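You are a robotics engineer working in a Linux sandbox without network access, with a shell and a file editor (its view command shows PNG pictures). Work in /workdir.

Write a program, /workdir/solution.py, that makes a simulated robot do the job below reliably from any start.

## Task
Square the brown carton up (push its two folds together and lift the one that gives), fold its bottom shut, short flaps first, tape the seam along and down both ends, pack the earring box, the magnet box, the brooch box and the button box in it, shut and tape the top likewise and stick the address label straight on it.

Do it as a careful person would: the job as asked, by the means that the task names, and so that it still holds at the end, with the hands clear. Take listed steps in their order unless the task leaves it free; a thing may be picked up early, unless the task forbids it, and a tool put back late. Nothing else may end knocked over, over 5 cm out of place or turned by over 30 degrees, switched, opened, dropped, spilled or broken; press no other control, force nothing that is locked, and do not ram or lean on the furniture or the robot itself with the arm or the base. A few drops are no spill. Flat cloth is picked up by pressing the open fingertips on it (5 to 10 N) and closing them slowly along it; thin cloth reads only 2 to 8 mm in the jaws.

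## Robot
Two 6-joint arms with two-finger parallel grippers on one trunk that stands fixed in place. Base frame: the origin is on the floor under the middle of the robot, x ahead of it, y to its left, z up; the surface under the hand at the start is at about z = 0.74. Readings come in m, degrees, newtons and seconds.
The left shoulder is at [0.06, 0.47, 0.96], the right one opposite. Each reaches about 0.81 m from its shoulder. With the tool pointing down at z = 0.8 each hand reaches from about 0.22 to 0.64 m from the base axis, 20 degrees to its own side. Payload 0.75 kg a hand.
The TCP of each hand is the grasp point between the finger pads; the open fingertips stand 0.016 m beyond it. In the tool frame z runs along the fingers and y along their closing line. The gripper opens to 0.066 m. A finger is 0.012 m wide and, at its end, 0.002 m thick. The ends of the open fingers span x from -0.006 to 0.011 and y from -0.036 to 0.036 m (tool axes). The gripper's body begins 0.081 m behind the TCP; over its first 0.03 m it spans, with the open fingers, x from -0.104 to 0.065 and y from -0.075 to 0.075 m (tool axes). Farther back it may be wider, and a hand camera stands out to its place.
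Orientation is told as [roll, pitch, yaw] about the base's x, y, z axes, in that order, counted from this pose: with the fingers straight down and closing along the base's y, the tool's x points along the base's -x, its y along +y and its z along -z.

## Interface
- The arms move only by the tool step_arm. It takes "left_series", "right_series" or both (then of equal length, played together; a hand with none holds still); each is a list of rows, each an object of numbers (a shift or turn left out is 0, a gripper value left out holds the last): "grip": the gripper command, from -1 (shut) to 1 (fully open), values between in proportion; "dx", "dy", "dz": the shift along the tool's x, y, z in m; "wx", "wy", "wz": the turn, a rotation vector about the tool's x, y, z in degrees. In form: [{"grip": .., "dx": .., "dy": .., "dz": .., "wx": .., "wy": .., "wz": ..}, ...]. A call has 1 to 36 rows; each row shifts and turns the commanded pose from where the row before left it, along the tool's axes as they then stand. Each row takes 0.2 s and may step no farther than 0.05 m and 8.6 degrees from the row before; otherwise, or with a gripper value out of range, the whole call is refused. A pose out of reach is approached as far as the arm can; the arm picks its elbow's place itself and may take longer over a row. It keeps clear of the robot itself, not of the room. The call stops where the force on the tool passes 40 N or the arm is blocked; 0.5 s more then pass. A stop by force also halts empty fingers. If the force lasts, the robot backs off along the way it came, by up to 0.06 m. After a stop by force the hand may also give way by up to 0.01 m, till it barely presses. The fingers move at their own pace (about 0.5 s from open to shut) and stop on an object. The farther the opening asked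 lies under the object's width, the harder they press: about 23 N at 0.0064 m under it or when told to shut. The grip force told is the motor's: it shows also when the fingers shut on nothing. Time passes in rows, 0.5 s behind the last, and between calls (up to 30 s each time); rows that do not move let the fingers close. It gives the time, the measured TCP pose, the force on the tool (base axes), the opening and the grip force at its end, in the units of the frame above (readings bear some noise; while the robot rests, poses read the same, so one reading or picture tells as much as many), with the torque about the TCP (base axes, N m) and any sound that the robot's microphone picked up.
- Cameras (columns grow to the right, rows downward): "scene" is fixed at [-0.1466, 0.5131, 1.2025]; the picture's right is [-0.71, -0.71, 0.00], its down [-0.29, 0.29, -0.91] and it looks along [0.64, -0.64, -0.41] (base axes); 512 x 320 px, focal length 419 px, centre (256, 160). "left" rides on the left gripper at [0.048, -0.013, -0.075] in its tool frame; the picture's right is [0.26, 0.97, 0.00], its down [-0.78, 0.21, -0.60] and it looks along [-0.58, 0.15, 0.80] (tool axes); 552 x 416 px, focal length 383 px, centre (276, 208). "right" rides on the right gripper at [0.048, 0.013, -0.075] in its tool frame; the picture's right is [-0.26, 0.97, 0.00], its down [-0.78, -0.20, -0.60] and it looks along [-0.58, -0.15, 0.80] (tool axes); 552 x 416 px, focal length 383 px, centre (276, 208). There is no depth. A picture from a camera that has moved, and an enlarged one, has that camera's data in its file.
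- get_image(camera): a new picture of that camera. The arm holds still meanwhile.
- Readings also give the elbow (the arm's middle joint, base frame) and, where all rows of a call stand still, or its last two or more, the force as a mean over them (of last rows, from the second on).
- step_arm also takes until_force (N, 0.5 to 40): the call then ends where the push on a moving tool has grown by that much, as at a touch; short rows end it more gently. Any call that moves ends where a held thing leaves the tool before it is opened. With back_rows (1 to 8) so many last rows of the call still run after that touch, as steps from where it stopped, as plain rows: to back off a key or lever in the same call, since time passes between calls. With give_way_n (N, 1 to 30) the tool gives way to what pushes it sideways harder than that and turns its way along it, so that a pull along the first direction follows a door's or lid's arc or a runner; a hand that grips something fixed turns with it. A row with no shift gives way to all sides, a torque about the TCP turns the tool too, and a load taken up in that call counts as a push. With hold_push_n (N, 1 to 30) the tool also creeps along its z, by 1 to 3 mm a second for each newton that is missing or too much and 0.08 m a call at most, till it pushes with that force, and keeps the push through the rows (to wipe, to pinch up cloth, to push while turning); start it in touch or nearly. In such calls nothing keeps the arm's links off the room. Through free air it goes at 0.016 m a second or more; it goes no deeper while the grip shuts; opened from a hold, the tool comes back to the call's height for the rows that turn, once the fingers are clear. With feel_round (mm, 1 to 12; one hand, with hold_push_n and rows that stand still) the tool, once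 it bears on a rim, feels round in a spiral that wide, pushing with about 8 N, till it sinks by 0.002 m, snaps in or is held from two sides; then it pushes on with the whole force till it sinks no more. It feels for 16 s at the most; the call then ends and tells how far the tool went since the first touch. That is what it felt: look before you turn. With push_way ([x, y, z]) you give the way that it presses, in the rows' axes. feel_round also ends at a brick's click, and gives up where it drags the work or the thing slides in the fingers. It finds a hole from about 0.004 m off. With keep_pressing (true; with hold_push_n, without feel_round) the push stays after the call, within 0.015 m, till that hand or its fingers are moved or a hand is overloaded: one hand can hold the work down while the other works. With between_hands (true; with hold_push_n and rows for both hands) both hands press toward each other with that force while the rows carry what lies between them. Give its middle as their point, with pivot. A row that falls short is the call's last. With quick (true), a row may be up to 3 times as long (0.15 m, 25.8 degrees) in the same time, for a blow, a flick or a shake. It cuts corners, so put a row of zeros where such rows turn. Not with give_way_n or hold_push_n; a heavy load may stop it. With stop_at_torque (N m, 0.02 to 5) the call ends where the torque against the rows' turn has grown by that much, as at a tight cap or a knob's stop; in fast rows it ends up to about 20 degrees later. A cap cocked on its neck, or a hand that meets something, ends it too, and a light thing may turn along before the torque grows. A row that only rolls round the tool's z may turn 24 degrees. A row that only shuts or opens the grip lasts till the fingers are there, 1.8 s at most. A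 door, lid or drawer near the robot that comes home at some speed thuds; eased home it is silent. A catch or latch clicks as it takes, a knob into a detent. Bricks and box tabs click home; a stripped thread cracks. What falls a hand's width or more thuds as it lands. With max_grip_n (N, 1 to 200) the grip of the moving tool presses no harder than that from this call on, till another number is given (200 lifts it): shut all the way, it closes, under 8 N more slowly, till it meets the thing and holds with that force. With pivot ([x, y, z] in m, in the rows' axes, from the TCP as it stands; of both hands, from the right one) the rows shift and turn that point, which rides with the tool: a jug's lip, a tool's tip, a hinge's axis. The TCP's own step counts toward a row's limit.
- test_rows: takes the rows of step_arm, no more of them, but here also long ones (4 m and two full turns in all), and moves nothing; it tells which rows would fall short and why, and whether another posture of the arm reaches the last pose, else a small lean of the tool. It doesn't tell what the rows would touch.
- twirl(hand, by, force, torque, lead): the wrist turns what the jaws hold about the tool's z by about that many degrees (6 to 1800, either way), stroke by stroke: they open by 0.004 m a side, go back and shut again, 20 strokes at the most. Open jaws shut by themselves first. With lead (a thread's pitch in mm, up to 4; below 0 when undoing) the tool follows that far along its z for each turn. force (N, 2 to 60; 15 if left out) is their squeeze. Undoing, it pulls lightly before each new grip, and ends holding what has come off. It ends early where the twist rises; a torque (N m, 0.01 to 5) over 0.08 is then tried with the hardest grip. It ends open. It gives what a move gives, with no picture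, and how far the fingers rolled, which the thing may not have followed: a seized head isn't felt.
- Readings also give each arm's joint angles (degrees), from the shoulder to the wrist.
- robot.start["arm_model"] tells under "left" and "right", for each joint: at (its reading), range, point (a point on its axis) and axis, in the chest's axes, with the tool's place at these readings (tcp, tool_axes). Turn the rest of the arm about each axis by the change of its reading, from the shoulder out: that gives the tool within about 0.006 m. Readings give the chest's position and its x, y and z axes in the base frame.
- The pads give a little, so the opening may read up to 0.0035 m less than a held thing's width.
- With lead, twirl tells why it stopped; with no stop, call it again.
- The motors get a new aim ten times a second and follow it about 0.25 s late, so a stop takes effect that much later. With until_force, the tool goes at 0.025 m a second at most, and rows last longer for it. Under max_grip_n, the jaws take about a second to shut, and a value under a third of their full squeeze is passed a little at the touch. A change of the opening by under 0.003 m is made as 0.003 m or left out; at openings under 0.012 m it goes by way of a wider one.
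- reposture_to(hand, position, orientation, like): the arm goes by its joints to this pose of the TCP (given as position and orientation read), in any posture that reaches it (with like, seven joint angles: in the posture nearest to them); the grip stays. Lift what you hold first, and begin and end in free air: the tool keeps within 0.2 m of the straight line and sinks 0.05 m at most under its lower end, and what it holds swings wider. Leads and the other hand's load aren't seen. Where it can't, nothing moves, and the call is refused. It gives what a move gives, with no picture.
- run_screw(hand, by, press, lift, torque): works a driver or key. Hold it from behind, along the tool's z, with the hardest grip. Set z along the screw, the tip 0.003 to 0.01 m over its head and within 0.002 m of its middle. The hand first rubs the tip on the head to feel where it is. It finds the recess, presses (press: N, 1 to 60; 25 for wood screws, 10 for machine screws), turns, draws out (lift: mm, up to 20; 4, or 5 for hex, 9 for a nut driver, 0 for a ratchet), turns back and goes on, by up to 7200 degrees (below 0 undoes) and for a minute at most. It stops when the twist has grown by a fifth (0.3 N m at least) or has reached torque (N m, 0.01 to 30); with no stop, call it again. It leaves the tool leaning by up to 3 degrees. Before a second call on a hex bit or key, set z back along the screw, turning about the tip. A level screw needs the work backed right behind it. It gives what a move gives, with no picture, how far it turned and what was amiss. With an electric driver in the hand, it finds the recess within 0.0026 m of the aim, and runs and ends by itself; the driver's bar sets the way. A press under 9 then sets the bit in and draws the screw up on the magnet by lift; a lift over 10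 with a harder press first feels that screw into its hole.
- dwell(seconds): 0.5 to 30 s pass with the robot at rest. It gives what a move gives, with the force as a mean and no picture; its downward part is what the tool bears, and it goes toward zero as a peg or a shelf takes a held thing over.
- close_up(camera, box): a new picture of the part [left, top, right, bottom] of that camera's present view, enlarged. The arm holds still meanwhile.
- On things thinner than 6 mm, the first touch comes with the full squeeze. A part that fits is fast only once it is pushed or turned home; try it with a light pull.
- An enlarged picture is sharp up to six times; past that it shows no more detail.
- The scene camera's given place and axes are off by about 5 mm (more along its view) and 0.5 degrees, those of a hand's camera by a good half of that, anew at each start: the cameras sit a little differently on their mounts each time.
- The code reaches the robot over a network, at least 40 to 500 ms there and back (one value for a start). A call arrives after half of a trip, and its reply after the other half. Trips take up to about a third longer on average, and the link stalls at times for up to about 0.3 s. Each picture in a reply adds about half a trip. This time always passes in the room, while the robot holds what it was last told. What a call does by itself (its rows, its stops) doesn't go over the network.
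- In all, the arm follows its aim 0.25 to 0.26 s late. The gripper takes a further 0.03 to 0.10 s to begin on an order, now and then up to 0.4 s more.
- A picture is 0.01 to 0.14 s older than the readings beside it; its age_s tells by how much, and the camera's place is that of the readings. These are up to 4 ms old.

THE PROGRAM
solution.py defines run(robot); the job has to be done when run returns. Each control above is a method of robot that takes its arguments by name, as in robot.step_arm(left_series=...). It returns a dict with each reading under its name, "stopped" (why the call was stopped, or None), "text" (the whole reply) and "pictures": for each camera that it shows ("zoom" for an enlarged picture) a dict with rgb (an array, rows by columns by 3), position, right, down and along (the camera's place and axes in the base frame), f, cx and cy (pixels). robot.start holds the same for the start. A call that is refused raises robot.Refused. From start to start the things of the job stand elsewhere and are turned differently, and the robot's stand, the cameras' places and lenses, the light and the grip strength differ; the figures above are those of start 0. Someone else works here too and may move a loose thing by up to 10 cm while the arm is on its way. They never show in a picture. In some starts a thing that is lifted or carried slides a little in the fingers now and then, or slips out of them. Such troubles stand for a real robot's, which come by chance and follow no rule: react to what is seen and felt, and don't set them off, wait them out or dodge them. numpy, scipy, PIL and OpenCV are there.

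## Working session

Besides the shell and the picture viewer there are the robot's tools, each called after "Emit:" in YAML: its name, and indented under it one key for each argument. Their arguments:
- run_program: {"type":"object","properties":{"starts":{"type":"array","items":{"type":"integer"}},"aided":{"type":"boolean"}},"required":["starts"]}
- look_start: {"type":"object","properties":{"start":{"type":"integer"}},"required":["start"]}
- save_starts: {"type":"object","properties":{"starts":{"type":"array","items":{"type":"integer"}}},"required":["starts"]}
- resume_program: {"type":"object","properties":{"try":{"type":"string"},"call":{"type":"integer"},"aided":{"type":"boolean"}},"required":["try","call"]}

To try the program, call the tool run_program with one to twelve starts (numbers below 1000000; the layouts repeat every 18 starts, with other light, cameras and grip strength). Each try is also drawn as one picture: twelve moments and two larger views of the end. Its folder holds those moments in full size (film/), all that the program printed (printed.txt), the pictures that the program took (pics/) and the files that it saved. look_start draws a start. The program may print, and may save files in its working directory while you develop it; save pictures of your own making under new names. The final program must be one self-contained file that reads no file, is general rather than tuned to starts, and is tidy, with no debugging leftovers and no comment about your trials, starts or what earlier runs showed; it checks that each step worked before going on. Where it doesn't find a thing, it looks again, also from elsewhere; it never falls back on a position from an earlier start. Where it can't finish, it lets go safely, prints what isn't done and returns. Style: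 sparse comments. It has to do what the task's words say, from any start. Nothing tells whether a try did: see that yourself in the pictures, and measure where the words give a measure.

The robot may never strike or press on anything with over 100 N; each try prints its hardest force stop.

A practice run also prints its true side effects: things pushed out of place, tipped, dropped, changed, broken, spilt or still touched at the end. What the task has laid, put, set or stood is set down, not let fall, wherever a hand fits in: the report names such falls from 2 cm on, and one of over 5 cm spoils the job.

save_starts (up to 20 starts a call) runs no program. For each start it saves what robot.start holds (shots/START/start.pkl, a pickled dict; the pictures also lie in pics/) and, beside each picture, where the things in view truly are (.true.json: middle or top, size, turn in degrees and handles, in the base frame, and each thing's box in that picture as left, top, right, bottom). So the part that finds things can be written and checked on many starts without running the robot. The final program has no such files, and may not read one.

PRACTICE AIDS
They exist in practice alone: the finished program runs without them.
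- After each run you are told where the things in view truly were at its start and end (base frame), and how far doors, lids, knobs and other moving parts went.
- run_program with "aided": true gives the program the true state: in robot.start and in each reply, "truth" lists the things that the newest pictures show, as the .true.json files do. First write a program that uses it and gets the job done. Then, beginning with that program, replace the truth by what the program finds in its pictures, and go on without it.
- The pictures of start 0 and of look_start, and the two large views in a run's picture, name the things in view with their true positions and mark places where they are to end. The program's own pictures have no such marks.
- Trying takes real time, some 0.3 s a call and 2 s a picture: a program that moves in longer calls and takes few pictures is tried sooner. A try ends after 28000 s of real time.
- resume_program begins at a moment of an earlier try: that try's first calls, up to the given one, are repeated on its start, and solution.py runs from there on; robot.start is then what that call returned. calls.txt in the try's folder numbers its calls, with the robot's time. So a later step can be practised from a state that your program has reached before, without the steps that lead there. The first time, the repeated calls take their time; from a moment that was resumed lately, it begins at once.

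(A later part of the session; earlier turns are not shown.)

```bash
cd /workdir && ls && wc -l src/*
```

```text
ck
dev
pics
runs
shots
solution.py
src
start0
tmp
  177 src/10_core.py
  284 src/12_robot.py
  136 src/13_things.py
  173 src/14_plan.py
  157 src/20_calib.py
    4 src/30_see.py
  247 src/40_job.py
  133 src/42_square.py
  116 src/45_tape.py
   13 src/48_label.py
   29 src/49_work.py
 1469 total
```

```bash
cd /workdir && cat src/10_core.py src/12_robot.py
```

```text
"""Erects a flat carton, tapes its bottom, packs four boxes, tapes its top and labels it."""
import copy
from itertools import product

import cv2
import numpy as np
from scipy import ndimage, sparse
from scipy.optimize import least_squares
from scipy.sparse.linalg import spsolve
from scipy.spatial.transform import Rotation

X, Y, Z = np.eye(3)
TABLE = 0.74
HANDS = ('left', 'right')
DOWN = np.diag([-1.0, 1.0, -1.0])
CUBE = np.array(list(product((-1, 1), repeat=3)))


class Trouble(Exception):
    pass


def vec(*v):
    return np.array(v, float)


def unit(v):
    return np.asarray(v, float) / np.linalg.norm(v)


def norm(v):
    return float(np.linalg.norm(v))


def wrap(deg, period=360.0):
    return (deg + period / 2) % period - period / 2


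def turn(rv):
    """Rotation matrix of a rotation vector in degrees."""
    return cv2.Rodrigues(np.radians(np.asarray(rv, float)))[0]


def spin(axis, degrees):
    """Rotation matrices about a coordinate axis, for one angle or many."""
    a, i, j = np.radians(degrees), (axis + 1) % 3, (axis + 2) % 3
    R = np.zeros(np.shape(a) + (3, 3))
    R[..., axis, axis] = 1
    R[..., i, i] = R[..., j, j] = np.cos(a)
    R[..., j, i] = np.sin(a)
    R[..., i, j] = -R[..., j, i]
    return R


def rotvec(R):
    return Rotation.from_matrix(R).as_rotvec(degrees=True)


def rpy(roll, pitch, yaw):
    return turn(Z * yaw) @ turn(Y * pitch) @ turn(X * roll) @ DOWN


def heading(v):
    return float(np.degrees(np.arctan2(v[1], v[0])))


def axes(z, y):
    """Tool axes with the fingers along z, closing along y."""
    z = unit(z)
    y = unit(np.asarray(y, float) - z * np.dot(y, z))
    return np.stack([np.cross(y, z), y, z], 1)


class Pose:
    def __init__(self, p, R=None):
        self.p = np.array(p, float)
        self.R = np.eye(3) if R is None else np.array(R, float)

    def __matmul__(self, other):
        if isinstance(other, Pose):
            return Pose(self.p + self.R @ other.p, self.R @ other.R)
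        return np.asarray(other) @ self.R.T + self.p

    def __add__(self, shift):
        return Pose(self.p + shift, self.R)

    def __sub__(self, shift):
        return Pose(self.p - shift, self.R)

    @property
    def inv(self):
        return Pose(-self.R.T @ self.p, self.R.T)

    def about(self, point, rv):
        R = turn(rv)
        return Pose(point + R @ (self.p - point), R @ self.R)

    def toward(self, other, share):
        return Pose(self.p + (other.p - self.p) * share, self.R @ turn(rotvec(self.R.T @ other.R) * share))

    def apart(self, other):
        return norm(other.p - self.p), norm(rotvec(self.R.T @ other.R))


class Block:
    """A cuboid between two corners of a frame: obstacle, occluder and part of a model."""

    def __init__(self, frame, low, high):
        low, high = np.minimum(low, high), np.maximum(low, high)
        self.pose, self.half = frame @ Pose((low + high) / 2), (high - low) / 2

    def points(self, spacing):
        ticks = [np.linspace(-h, h, int(2 * h / spacing) + 2) if 2 * h > spacing / 3 else [0.0] for h in self.half]
        return self.pose @ np.stack(np.meshgrid(*ticks), -1).reshape(-1, 3)

    def spheres(self):
        """Rows of centre and radius that roughly fill the block."""
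        radius = max(self.half.min(), 0.012)
        ticks = [np.linspace(radius - h, h - radius, int(h / radius) + 1) if h > radius else [0.0] for h in self.half]
        centres = self.pose @ np.stack(np.meshgrid(*ticks), -1).reshape(-1, 3)
        return np.c_[centres, np.full(len(centres), radius * 1.15)]


class Solid:
    def __init__(self, blocks):
        self.p = np.array([b.pose.p for b in blocks]).reshape(-1, 1, 3)
        self.R = np.array([b.pose.R for b in blocks]).reshape(-1, 3, 3)
        self.half = np.array([b.half for b in blocks]).reshape(-1, 1, 3)

    def distance(self, points):
        d = np.abs((points - self.p) @ self.R) - self.half
        return (np.linalg.norm(np.maximum(d, 0), axis=2) + np.minimum(d.max(2), 0)).min(0, initial=9.0)

    def depth(self, eye, rays):
        """How many of its lengths each ray runs before it meets the solid."""
        start, step = (eye - self.p) @ self.R, rays @ self.R + 1e-12
        a, b = (-self.half - start) / step, (self.half - start) / step
        enter, leave = np.minimum(a, b).max(2), np.maximum(a, b).min(2)
        return np.where((enter <= leave) & (enter > 0), enter, np.inf).min(0, initial=np.inf)


class Camera:
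    """A picture and the place it was taken from."""

    def __init__(self, picture):
        self.rgb = np.ascontiguousarray(picture['rgb'])
        R = np.stack([picture[k] for k in ('right', 'down', 'along')], 1)
        self.pose = Pose(picture['position'], Rotation.from_matrix(R).as_matrix())
        self.f = float(picture['f'])
        self.centre = vec(picture['cx'], picture['cy']) - 0.5
        self.size = vec(self.rgb.shape[1], self.rgb.shape[0])
        self.clear = np.ones(self.rgb.shape[:2], bool)

    def project(self, points):
        d = (np.asarray(points) - self.pose.p) @ self.pose.R
        return self.centre + self.f * d[..., :2] / np.maximum(d[..., 2:], 1e-3)

    def rays(self, pixels):
        d = (np.asarray(pixels, float) - self.centre) / self.f
        return np.concatenate([d, np.ones_like(d[..., :1])], -1) @ self.pose.R.T

    def hide(self, points):
        """Masks the hull of points that belong to the robot."""
        near = points[(points - self.pose.p) @ self.pose.R[:, 2] > 0.008]
        if len(near) > 2:
            hull = cv2.convexHull(np.clip(self.project(near), -2e4, 2e4).astype(np.int32))
            self.clear &= cv2.fillConvexPoly(np.zeros(self.clear.shape, np.uint8), hull, 1) == 0

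    def sample(self, image, pixels):
        flat = np.clip(pixels, -9, 9999).astype(np.float32).reshape(-1, 2)
        rows = np.resize(flat, (len(flat) // 4096 + 1, min(max(len(flat), 1), 4096), 2))
        values = cv2.remap(image, rows, None, cv2.INTER_LINEAR).reshape((-1,) + image.shape[2:])
        return values[:len(flat)].reshape(pixels.shape[:-1] + image.shape[2:])

    def hit(self, pixels, level, normal=Z):
        r = self.rays(pixels)
        return self.pose.p + r * ((level - self.pose.p @ normal) / (r @ normal))[..., None]


# ---------------------------------------------------------------- the robot

class Arm:
    """Kinematics and shape of one arm, its calibration and the state of its command."""
    UPPER, FORE, HAND, CRANK = 0.3059, 0.3, 0.2, 11.31
    LOW = vec(-170, -100, 6, -170, -101, -171)
    HIGH = vec(170, 67, 174, 170, 122, 171)
    FRICTION = vec(0.13, 0.82, 0.36, 0.13, 0.16, 0.2)
    SAG = vec(0, 1.55, 2.0, 10.0, 4.5, 0)
    GIVE = vec(0.3, 0.23, 0.23, 0.6, 0.4, 3.0)
    SWEEP = np.radians([0.6, 0.6, 0.45, 0.25, 0.3, 0.15])
    FINGER = np.array([[0.003, 0.002, 0.010, 0.007], [0.002, 0.005, -0.005, 0.011],
                       [-0.001, 0.009, -0.025, 0.016], [-0.005, 0.013, -0.05, 0.022]])
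    PALM = np.array([[x, y, -0.081, 0.014] for x in (-0.019, 0.009) for y in np.linspace(-0.064, 0.064, 6)]
                    + [[-0.082, 0, -0.115, 0.031], [-0.045, 0, -0.135, 0.022]])

    def __init__(self, name, model):
        self.name = name
        self.side = 1 if name == 'left' else -1
        self.shoulder = vec(*model['point'][1]) + vec(0, 0, 0.96)
        self.signs = vec(-self.side, 1, 1, -self.side, 1, -self.side)
        self.offset = np.zeros(6)
        self.mount = Pose(np.zeros(3))
        self.bias = np.zeros(6)
        self.drift = np.zeros(6)
        self.command = self.goal = self.q = self.read = self.read_q = self.force = None
        self.gap = 0.066
        self.load, self.held = None, np.zeros((0, 4))
        self.weight, self.centre_of_mass = 0.0, np.zeros(3)

    def chain(self, q):
        """Tool pose, joint axes and a point on each axis, for one posture or many."""
        q = np.transpose(q)
        R = spin(2, q[0])
        elbow = self.shoulder + self.UPPER * (R @ spin(1, q[1] + self.CRANK))[..., 2]
        fore = R @ spin(1, q[1] + q[2] - 90)
        wrist = elbow + self.FORE * fore[..., 0]
        rolled = fore @ spin(0, q[3])
        bent = rolled @ spin(1, q[4])
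        tool = bent @ spin(0, q[5]) @ spin(1, 90)
        base = self.shoulder + 0 * elbow
        directions = np.array([R[..., 2], R[..., 1], R[..., 1], fore[..., 0], rolled[..., 1], bent[..., 0]])
        return Pose(wrist + self.HAND * tool[..., 2], tool), directions, np.array([base, base, elbow, wrist, wrist, wrist])

    def forward(self, q):
        return self.chain(q)[0]

    def inverse(self, pose, near):
        w = pose.p - self.HAND * pose.R[:, 2] - self.shoulder
        a, b = self.UPPER, self.FORE
        d = np.clip(norm(w), 0.05, a + b - 1e-6)
        lift = np.degrees(np.arctan2(w[2], np.hypot(w[0], w[1])) + np.arccos((a * a + d * d - b * b) / (2 * a * d)))
        slope = lift - 180 + np.degrees(np.arccos((a * a + b * b - d * d) / (2 * a * b)))
        q = vec(heading(w), 90 - lift - self.CRANK, lift + self.CRANK - slope, 0, 0, 0)
        M = spin(1, slope) @ spin(2, -q[0]) @ pose.R @ spin(1, -90)
        wrist = np.degrees([np.arctan2(M[1, 0], -M[2, 0]), np.arccos(np.clip(M[0, 0], -1, 1)), np.arctan2(M[0, 1], M[0, 2])])
        options = [near[3:] + wrap(v - near[3:]) for v in (wrist, vec(wrist[0] + 180, -wrist[1], wrist[2] + 180))]
        q[3:] = min(options, key=lambda v: norm(v - near[3:]))
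        return q

    def postures(self, pose):
        q = self.inverse(pose, vec(0, 0, 0, 0, 90, 0))
        return [np.r_[q[:3], wrap(w)] for w in (q[3:], vec(q[3] + 180, -q[4], q[5] + 180))]

    def track(self, poses, q, step=0.025, twist=8.0):
        """Joint angles along straight lines through the poses, beginning at q."""
        qs = [q]
        for a, b in zip(poses, poses[1:]):
            shift, angle = a.apart(b)
            n = int(max(shift / step, angle / twist)) + 1
            for k in range(1, n + 1):
                qs.append(self.inverse(a.toward(b, k / n), qs[-1]))
        return np.array(qs)

    def margin(self, q):
        """Degrees left before a joint limit or the stretched elbow."""
        q = np.atleast_2d(q)
        r = q - self.offset
        return float(min((r - self.LOW).min(), (self.HIGH - r).min(), q[:, 2].min() - self.CRANK - 12))

    def bend(self, q):
        """Degrees from the straight wrist, near which rows can't be followed."""
        return np.abs(q[..., 4] - self.offset[4])

    def body(self, q, gap=None):
        """Spheres that cover the arm: 4 upper arm, 6 forearm, 2 wrist, then the hand and what it holds."""
        tool, _, joints = self.chain(q)
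        finger = self.FINGER + [0, (self.gap if gap is None else gap) / 2, 0, 0]
        hand = np.vstack([[[0, 0, -0.16, 0.034], [0, 0, -0.122, 0.034], [0.049, -0.013 * self.side, -0.088, 0.021]],
                          self.PALM, finger, finger * [1, -1, 1, 1], self.held])
        centres = np.concatenate([np.linspace(joints[1], joints[2], 7, axis=-2)[..., 3:, :],
                                  np.linspace(joints[2], joints[3], 7, axis=-2)[..., 1:, :],
                                  tool.p[..., None, :] + hand[:, :3] @ np.swapaxes(tool.R, -1, -2)], -2)
        return centres, np.r_[[0.042] * 4, [0.036] * 6, hand[:, 3]]

    def uprightness(self, qs):
        """How far the top of the held thing points up, from -1 to 1."""
        return self.forward(qs).R[:, 2] @ self.load[1].pose.R[:, 2] if self.load else np.ones(len(qs))

    def hulls(self, q):
        """Convex pieces of the arm, for masking pictures."""
        tool = self.forward(q)
        for s in (1, -1):
            yield tool @ np.array([[x, s * (self.gap / 2 + y), 0.0175 - d] for d in np.linspace(0, 0.09, 19)
                                   for x in (-0.0045 - 0.42 * d, 0.0105 + 0.17 * d) for y in (-0.0012, 0.004 + 0.42 * d)])
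        ball = Rotation.create_group('O').apply(unit([1, 2, 3])) * 1.3
        centres, radii = self.body(q)
        for group in (np.s_[:4], np.s_[3:10], np.s_[9:12], np.s_[13:25], np.s_[25:27], np.s_[11:13]):
            yield (centres[group, None] + radii[group, None, None] * ball).reshape(-1, 3)

    def bearing(self, pose, force, at=None):
        """The aim with which the soft joints, standing at pose, push with that force."""
        q = self.inverse(pose, self.q)
        tool, directions, points = self.chain(q)
        torque = (directions * np.cross((pose.p if at is None else at) - points, force)).sum(1)
        return pose @ tool.inv @ self.forward(q + self.GIVE * torque)

    def motor_aim(self, q, drift):
        """The pose to command so that the sagging, sticking joints arrive at q."""
        tool, directions, points = self.chain(q)
        lever = lambda j, p: np.cross(p - points[j], -Z) @ directions[j]
        hand = tool.p - 0.11 * tool.R[:, 2]
        load = vec(0, 0.4 * lever(1, points[2]) + 0.6 * lever(1, points[3]), 0.4 * lever(2, points[3]), 0, 0, 0)
        load += [0.7 * lever(j, hand) for j in range(6)]
        carried = self.weight * vec(*[lever(j, tool @ self.centre_of_mass) for j in range(6)])
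        return self.forward(q - self.offset - self.SAG * load - self.GIVE * carried + self.FRICTION * drift + self.bias)

    def take(self, reading):
        self.read = Pose(reading[self.name + '_position'], rpy(*reading[self.name + '_orientation']))
        near = np.delete(reading[self.name + '_joint angles'], 2) * self.signs
        self.read_q = self.inverse(self.read, near)
        self.gap = reading[self.name + '_finger_gap']
        self.force = vec(*reading[self.name + '_force'])

    @property
    def now(self):
        return self.forward(self.read_q + self.offset)

    def rebase(self):
        self.q = self.read_q + self.offset
        self.goal = self.forward(self.q)

    def true_camera(self, pose, read_q):
        return self.forward(read_q + self.offset) @ self.forward(read_q).inv @ pose @ self.mount


class Rig:
    """Both arms and the cameras, in calibrated coordinates."""

    def __init__(self, robot):
        self.robot = robot
        self.arms = {h: Arm(h, robot.start['arm_model'][h]) for h in HANDS}
        self.left, self.right = self.arms['left'], self.arms['right']
        self.scene = Camera(robot.start['pictures']['scene'])
        self.take(robot.start)
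        for arm in self.arms.values():
            arm.rebase()
            arm.command = arm.read

    def take(self, reading):
        self.reading = reading
        for arm in self.arms.values():
            arm.take(reading)

    def call(self, name, **arguments):
        reply = getattr(self.robot, name)(**arguments)
        if 'left_position' in reply:
            self.take(reply)
        return reply

    def look(self, name, box=None):
        if box is None:
            view = Camera(self.call('get_image', camera=name)['pictures'][name])
        else:
            view = Camera(self.call('close_up', camera=name, box=[int(b) for b in box])['pictures']['zoom'])
        view.name, view.told = name, view.pose
        if name == 'scene':
            view.pose = self.scene.pose
        else:
            arm = self.arms[name]
            view.read_q = arm.read_q
            view.pose = arm.true_camera(view.told, view.read_q)
        for arm in self.arms.values():
            for k, hull in enumerate(arm.hulls(arm.read_q + arm.offset)):
                if k < 2 or arm.name != name:
                    view.hide(hull)
        return view

    def reposture(self, hand, q):
        """Goes by the joints, which also pins the commanded pose down."""
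        arm = self.arms[hand]
        arm.drift = np.sign(q - arm.q)
        aim = arm.motor_aim(q, arm.drift)
        angles = Rotation.from_matrix(aim.R @ DOWN).as_euler('xyz', degrees=True)
        self.call('reposture_to', hand=hand, position=aim.p.tolist(), orientation=angles.tolist(),
                  like=np.insert((q - arm.offset) * arm.signs, 2, 0).tolist())
        arm.command, arm.q, arm.goal = aim, q.copy(), arm.forward(q)

    def move(self, left=None, right=None, step=0.03, twist=7.0, **options):
        """Straight lines through the given poses."""
        ways = {h: w if isinstance(w, list) else [w] for h, w in zip(HANDS, (left, right)) if w is not None}
        tracks = {h: [] for h in ways}
        at = {h: self.arms[h].goal for h in ways}
        q = {h: self.arms[h].q for h in ways}
        for leg in zip(*ways.values()):
            spans = np.array([at[h].apart(to) for h, to in zip(ways, leg)]).max(0)
            n = max(1, int(np.ceil(max(spans[0] / step, spans[1] / twist) - 1e-6)))
            for h, to in zip(ways, leg):
                for k in range(1, n + 1):
                    q[h] = self.arms[h].inverse(at[h].toward(to, k / n), q[h])
                    tracks[h].append(q[h])
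                at[h] = to
        self.play(tracks, **options)

    def swing(self, left=None, right=None, pace=6.5, **options):
        """Straight lines in joint space to the given joint angles."""
        ends = {h: q for h, q in zip(HANDS, (left, right)) if q is not None}
        n = max(1, int(np.ceil(max(np.abs(q - self.arms[h].q).max() for h, q in ends.items()) / pace)))
        self.play({h: list(np.linspace(self.arms[h].q, q, n + 1)[1:]) for h, q in ends.items()}, **options)

    def play(self, tracks, grip=None, rest=0, **options):
        grips = grip if isinstance(grip, dict) else {h: grip for h in tracks}
        steps = {}
        for h, track in tracks.items():
            arm = self.arms[h]
            q, drift, steps[h] = arm.q, arm.drift, []
            for to in track + track[-1:] * rest:
                if arm.margin(to) < min(-2.0, arm.margin(q) - 0.01):
                    raise Trouble(f'a place is out of reach of the {h} arm')
                drift = np.clip(drift + (to - q) / 0.12, -1, 1)
                steps[h].append((to, drift, arm.motor_aim(to, drift)))
                q = to
        rows = {h: [] for h in tracks}
        last = {h: self.arms[h].command for h in tracks}
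        for group in zip(*steps.values()):
            spans = np.array([last[h].apart(s[2]) for h, s in zip(tracks, group)]).max(0)
            n = max(1, int(np.ceil(max(spans[0] / 0.048, spans[1] / 8.4))))
            for h, (q, drift, aim) in zip(tracks, group):
                rows[h] += [(q, drift, last[h].toward(aim, k / n)) for k in range(1, n + 1)]
                last[h] = aim
        for first in range(0, len(next(iter(rows.values()))), 36):
            series = {}
            for h in tracks:
                arm, series[h + '_series'] = self.arms[h], []
                for q, drift, aim in rows[h][first:first + 36]:
                    d = arm.command.inv @ aim
                    row = dict(zip(('dx', 'dy', 'dz', 'wx', 'wy', 'wz'), np.r_[d.p, rotvec(d.R)].tolist()))
                    if grips.get(h) is not None:
                        row['grip'] = float(grips[h])
                    series[h + '_series'].append(row)
                    arm.command, arm.q, arm.drift = aim, q, drift
                arm.goal = arm.forward(arm.q)
            reply = self.call('step_arm', **series, **options)
            short = 'out of reach' in reply['text']
            if short or reply['stopped']:
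                for h in tracks:
                    arm = self.arms[h]
                    arm.command = arm.read
                    arm.rebase()
                    if short:
                        self.reposture(h, arm.q)
                raise Trouble('a move stopped short: ' + (reply['stopped'] or 'out of reach'))

    def grip(self, hand, gap, rest=1, **options):
        value = np.clip(gap / 0.033 - 1, -1, 1)
        self.play({hand: [self.arms[hand].q]}, grip=value, rest=rest, **options)
        return self.arms[hand].gap

    def settle(self, *hands, within=0.0015, tries=3):
        """Takes up what the joints still lack of the goal; for free air."""
        for _ in range(tries):
            late = [h for h in hands if self.arms[h].now.apart(self.arms[h].goal)[0] > within
                    or self.arms[h].now.apart(self.arms[h].goal)[1] > within * 500]
            if not late:
                break
            for h in late:
                arm = self.arms[h]
                error = np.clip(arm.q - arm.read_q - arm.offset, -2, 2)
                back = (error * arm.drift < 0) & (np.abs(error) > 0.15)
                arm.bias = np.clip(arm.bias + np.where(error * arm.drift > 0, 0.9, 0.6 * back) * error, -3, 3)
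                arm.drift = np.where(back | (error * arm.drift > 0), np.sign(error), arm.drift)
            self.play({h: [self.arms[h].q] for h in late})
```

```bash
cd /workdir && cat src/13_things.py src/14_plan.py
```

```text
# ---------------------------------------------------------------- the things

def flat(x, y, yaw, z=TABLE):
    return Pose((x, y, z), spin(2, yaw))


class Thing:
    """A rigid thing made of cuboids, each given as (low corner, high corner)."""

    def __init__(self, pose, parts):
        self.pose, self.parts, self.angles, self.outlines = pose, parts, np.zeros(0), {}

    def blocks(self):
        return [Block(self.pose, low, high) for low, high in self.parts]

    def corner_points(self):
        return np.vstack([b.pose @ (CUBE * b.half) for b in self.blocks()])

    def outline(self):
        """Points all over the thing; twins of the same shape share them."""
        shape = self.angles.round().tobytes()
        if shape not in self.outlines:
            self.outlines[shape] = self.pose.inv @ np.vstack([b.points(0.035) for b in self.blocks()])
        return self.pose @ self.outlines[shape]

    def at(self, pose):
        twin = copy.copy(self)
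        twin.pose, twin.angles = pose, self.angles.copy()
        return twin

    @property
    def yaw(self):
        return heading(self.pose.R[:, 0])


class Carton(Thing):
    """The frame has x along the long walls and z toward the bottom; flap angles count inward from straight on."""
    LONG, WIDE, BOARD, FLAP = 0.21, 0.15, 0.0035, 0.076
    HINGE = 0.048, 0.044
    END, SIDE, LID = LONG / 2 + BOARD, WIDE / 2 + BOARD, HINGE[0] + BOARD

    def __init__(self, pose, shear=2.0):
        super().__init__(pose, None)
        self.angles = np.r_[shear, np.zeros(8)]

    @property
    def shear(self):
        return self.angles[0]

    @property
    def roll(self):
        return int(wrap(90 * round(heading(self.pose.R[2, [2, 1]]) / 90)))

    @property
    def upper(self):
        """The angles of the upper flaps, long and short by turns."""
        return self.angles[1:5] if self.pose.R[2, 2] > 0 else self.angles[5:]

    @property
    def middle(self):
        return Pose(self.pose @ self.corners().mean(0), self.pose.R)

    @property
    def lid(self):
        """Frame on the upper face as it is when shut, x along the seam."""
        return Pose(self.middle.p + self.LID * Z, spin(2, self.yaw))

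    def folded(self, first, angle):
        twin = self.at(self.pose)
        twin.upper[first::2] = angle
        return twin

    @property
    def ground(self):
        """Frame on the table under the wall that the carton lies on at first."""
        return flat(*self.pose.p[:2], self.yaw)

    def laid(self, ground):
        return self.at(ground @ self.ground.inv @ self.pose)

    def sheared(self, angle):
        twin = self.at(self.pose)
        twin.angles[0] = angle
        return twin

    def resting(self, x, y, yaw, roll):
        twin = self.at(Pose(0 * Z, spin(2, yaw) @ spin(0, roll)))
        low = twin.corner_points()[:, 2].min()
        return twin.at(twin.pose + np.r_[vec(x, y) - twin.middle.p[:2], TABLE - low])

    def corners(self):
        """Hinge lines counter-clockwise; the first wall is the one that lay on the table."""
        a, b = vec(-self.LONG, -self.WIDE, 0) / 2, vec(self.LONG, -self.WIDE, 0) / 2
        rise = self.WIDE * spin(2, self.shear)[:, 0]
        return np.array([a, b, b + rise, a + rise])

    def blocks(self):
        blocks, corners = [], self.corners()
        for k in range(4):
            a, b = corners[[k, (k + 1) % 4]]
            wall = self.pose @ Pose((a + b) / 2, spin(2, heading(b - a)))
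            half, high = norm(b - a) / 2, self.HINGE[k % 2]
            blocks.append(Block(wall, (-half, -self.BOARD, -high), (half, 0, high)))
            for end, angle in zip((1, -1), self.angles[1 + k::4]):
                blocks.append(Block(wall @ Pose(end * high * Z, spin(0, -end * angle)),
                                    (self.BOARD - half, -self.BOARD, 0), (half - self.BOARD, 0, end * self.FLAP)))
        return blocks


BOXES = {'earring box': (0.052, 0.052, 0.026), 'magnet box': (0.075, 0.05, 0.03),
         'brooch box': (0.062, 0.05, 0.024), 'button box': (0.08, 0.045, 0.028)}
GUN = [((-0.153, -0.027, -0.013), (-0.033, -0.006, 0.013)), ((-0.02, -0.044, -0.025), (0.087, 0.062, 0.025)),
       ((0.085, -0.062, -0.029), (0.153, -0.015, 0.029))]
ROLLER, ROLLER_RADIUS = vec(0.1405, -0.0495, 0), 0.013
GUN_GRIP = Pose((-0.0525, -0.019, -0.0065), spin(1, -53) @ spin(2, 180) @ DOWN)
FEEDER = [((-0.06, -0.059, 0), (0.06, 0.059, 0.075)), ((-0.038, -0.083, 0.073), (0.038, 0.031, 0.076))]


def box(name, pose):
    length, width, height = BOXES[name]
    return Thing(pose, [((-length / 2, -width / 2, 0), (length / 2, width / 2, height))])


def leaflet(foot):
    return Thing(foot @ Pose(0 * Z, spin(1, 36)), [((0, -0.21, 0), (0.004, 0.21, 0.328))])


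def fixtures(rig):
    origin = Pose(0 * Z)
    robot = [((-0.4, -0.7, 0), (0.186, 0.7, 0.84))] + [(a.shoulder - (0.07, 0.07, 0.2), a.shoulder + (0.06, 0.07, 0.04))
                                                    for a in rig.arms.values()]
    beyond = [((0.8, -1, 0), (1.0, 1, 1.6)), ((0.24, 0.38, 0), (1.0, 1, 0.815)), ((0.58, 0.48, 0), (1.0, 1, 1.05))]
    return {'table': Thing(origin, [((0.19, -1, 0), (1.0, 1, TABLE))]), 'robot': Thing(origin, robot),
            'beyond': Thing(origin, beyond)}


# ---------------------------------------------------------------- planning

class Room:
    """What one arm has to keep clear of; only its fingers and their load may meet what it is to touch."""

    def __init__(self, rig, hand, touch=(), instead=None, beside=None):
        self.arm = rig.arms[hand]
        blocks = {name: thing.blocks() for name, thing in {**rig.things, **(instead or {})}.items() if thing}
        self.everything = Solid([b for group in blocks.values() for b in group])
        self.untouchable = Solid([b for name, group in blocks.items() if name not in touch for b in group])
        other = rig.arms[HANDS[1 - HANDS.index(hand)]]
        beside = [other.q] if beside is None else beside
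        self.other = [np.concatenate(part) for part in zip(*(other.body(q) for q in beside))]

    def clearance(self, qs, gap=None):
        centres, radii = self.arm.body(np.atleast_2d(qs), gap)
        gaps = [solid.distance(centres[:, part].reshape(-1, 3)).reshape(len(centres), -1) - radii[part]
                for solid, part in ((self.everything, np.s_[:27]), (self.untouchable, np.s_[27:]))]
        gaps.append(between((centres[:, :7], radii[:7]), (centres[:, 12:], radii[12:])))
        if self.other:
            gaps.append(between((centres, radii), self.other) - 0.01)
        return np.hstack(gaps).min(1)

    def rate(self, poses, gap=None):
        """The better wrist posture for a way through the poses, as (score, joint angles); below 0 it can't be done."""
        best = -9.0, None
        for q in self.arm.postures(poses[0]):
            if self.arm.margin(q) < 0:
                continue
            qs = self.arm.track(poses, q)
            slack = min(self.arm.margin(qs) / 12, (self.arm.bend(qs).min() - 10) / 15, 1)
            if slack > max(best[0], 0) - 0.3:
                slack = min(slack, self.clearance(qs, gap).min() / 0.02)
                if slack > 0:
                    slack *= 1 - np.abs(q - self.arm.q).sum() / 4000
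            if slack > best[0]:
                best = slack, qs
        return best

    def path(self, start, goal, margin):
        """Corners of a joint space path that keeps the margin, or nearly as much as its ends do."""
        arm, rng = self.arm, np.random.default_rng(0)
        ends = np.array([start, goal])
        given = self.clearance(ends) - 0.002
        least = arm.uprightness(ends).min() - 0.2

        def free(a, b):
            qs = np.linspace(a, b, int(np.abs(b - a) @ arm.SWEEP / 0.015) + 2)
            need = np.minimum(margin, (given + 0.08 * (np.abs(qs[:, None] - ends) @ arm.SWEEP)).min(1))
            return (all((self.clearance(qs[k::4]) >= need[k::4]).all() for k in range(min(4, len(qs))))
                    and arm.uprightness(qs).min() > least)

        def trace(tree, k):
            return [] if k is None else trace(tree, tree[k][1]) + [tree[k][0]]

        def grow(tree, to, reach):
            k = int((np.abs(np.array([node[0] for node in tree]) - to) @ arm.SWEEP).argmin())
            share = min(1.0, reach / (np.abs(to - tree[k][0]) @ arm.SWEEP + 1e-9))
            q = tree[k][0] + (to - tree[k][0]) * share
            if free(tree[k][0], q):
                tree.append((q, k))
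                return q

        if free(start, goal):
            return [start, goal]
        trees = [(start, None)], [(goal, None)]
        for attempt in range(3000):
            mine, theirs = trees[attempt % 2], trees[1 - attempt % 2]
            spread = vec(15, 20, 20, 20, 20, 20) * rng.uniform(0.2, 1.5 + attempt / 300)
            to = start + (goal - start) * rng.integers(3) / 2 + rng.normal(size=6) * spread - vec(0, 10, 0, 0, 0, 0)
            q = grow(mine, np.clip(to, arm.LOW + vec(8, 60, 40, 8, 8, 8), arm.HIGH - 8), rng.choice([0.08, 0.25, 1.0]))
            if q is not None and grow(theirs, q, 9.0) is not None:
                corners = trace(trees[0], len(trees[0]) - 1) + trace(trees[1], len(trees[1]) - 1)[-2::-1]
                for _ in range(40):
                    i, j = sorted(rng.integers(len(corners) - 1, size=2))
                    a, b = (corners[k] + (corners[k + 1] - corners[k]) * rng.random() for k in (i, j))
                    if i < j and len(corners) - (j - i) < 6 and free(a, b):
                        corners[i + 1:j + 1] = a, b
                    k = rng.integers(len(corners))
                    if 0 < k < len(corners) - 1 and free(corners[k - 1], corners[k + 1]):
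                        del corners[k]
                return corners


def between(a, b):
    """For each sphere of a, the gap to the nearest sphere of b."""
    return (np.linalg.norm(a[0][..., None, :] - b[0][..., None, :, :], axis=-1) - b[1]).min(-1) - a[1]


def each(value, hand):
    return value.get(hand) if isinstance(value, dict) else value


class Mover(Rig):
    """Adds moves that keep clear of the known things."""

    def __init__(self, robot):
        super().__init__(robot)
        self.things = fixtures(self)

    def travel(self, hand, q, gap=None):
        arm = self.arms[hand]
        pace = 0.024 if arm.load else 0.035
        if gap is not None and gap < arm.gap - 0.003:
            self.grip(hand, gap)
        room = Room(self, hand)
        corners = room.path(arm.q, q, 0.025) or room.path(arm.q, q, 0.01)
        if corners is None:
            raise Trouble(f'no free way for the {hand} arm')
        arm.bias = np.zeros(6)
        self.follow(hand, corners, pace)
        if gap is not None and gap > arm.gap + 0.003:
            self.grip(hand, gap)

    def follow(self, hand, corners, pace):
        """Rows along a joint space path; past the straight wrist it goes by the joints."""
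        arm, track = self.arms[hand], []
        for a, b in zip(corners, corners[1:]):
            tips = arm.body(np.linspace(a, b, 9))[0][:, 10:]
            length = np.linalg.norm(np.diff(tips, axis=0), axis=2).max(1).sum()
            track += list(np.linspace(a, b, int(max(length / pace, np.abs(b - a).max() / (200 * pace))) + 2)[1:]) + [b]
        rows, crossing = [], arm.bend(arm.q) < 14
        for k, q in enumerate(track):
            if not crossing and arm.bend(q) >= 14:
                rows.append(q)
                continue
            if rows:
                self.play({hand: rows})
            rows, crossing = [], arm.bend(q) < 14
            if not crossing or k == len(track) - 1 or np.abs(q - arm.q).max() > 25 and arm.bend(q) > 5:
                self.reposture(hand, q)
        if rows:
            self.play({hand: rows}, rest=1)

    def choose(self, way, options, gap=None, touch=(), instead=None, beside=(), enough=0.85, least=0.0):
        """The best of the options (cost, *choices), for which way gives each hand's poses; as (choices, joint tracks)."""
        rooms, best = {}, (least, None)
        for cost, *choices in sorted(options, key=lambda option: option[0]):
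            if best[1] and best[0] > enough * (1 - cost):
                break
            score, tracks, ways = 1 - cost, {}, way(*choices)
            for hand, poses in (ways or {}).items():
                if hand not in rooms:
                    rooms[hand] = Room(self, hand, touch, instead, beside)
                slack, tracks[hand] = rooms[hand].rate(poses, each(gap, hand))
                score = min(score, slack * (1 - cost))
                if score <= best[0]:
                    break
            if ways and score > best[0]:
                best = score, (choices, tracks)
        return best[1]

    def enter(self, way, options, what, gap=None, touch=(), instead=None, beside=(), enough=0.85):
        """Goes to the first poses of the best option and gives its choices; the other arm makes room unless it works beside."""
        chosen = self.choose(way, options, gap, touch, instead, beside, enough)
        if chosen is None:
            raise Trouble(f'no way to {what}')
        choices, tracks = chosen
        for hand, other in (HANDS, HANDS[::-1]):
            if other in tracks and not len(beside):
                needed = tracks[other][:1] if hand in tracks else tracks[other]
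                centres, radii = self.arms[other].body(needed)
                if between((centres, radii), self.arms[hand].body(self.arms[hand].q)).min() < 0.04:
                    self.withdraw(hand)
        for hand, qs in tracks.items():
            self.travel(hand, qs[0], each(gap, hand))
        return choices

    def withdraw(self, hand):
        arm = self.arms[hand]
        self.travel(hand, min(arm.postures(Pose((0.3, 0.36 * arm.side, 1.02), rpy(0, -25, 0))), key=lambda q: norm(q - arm.q)))
```

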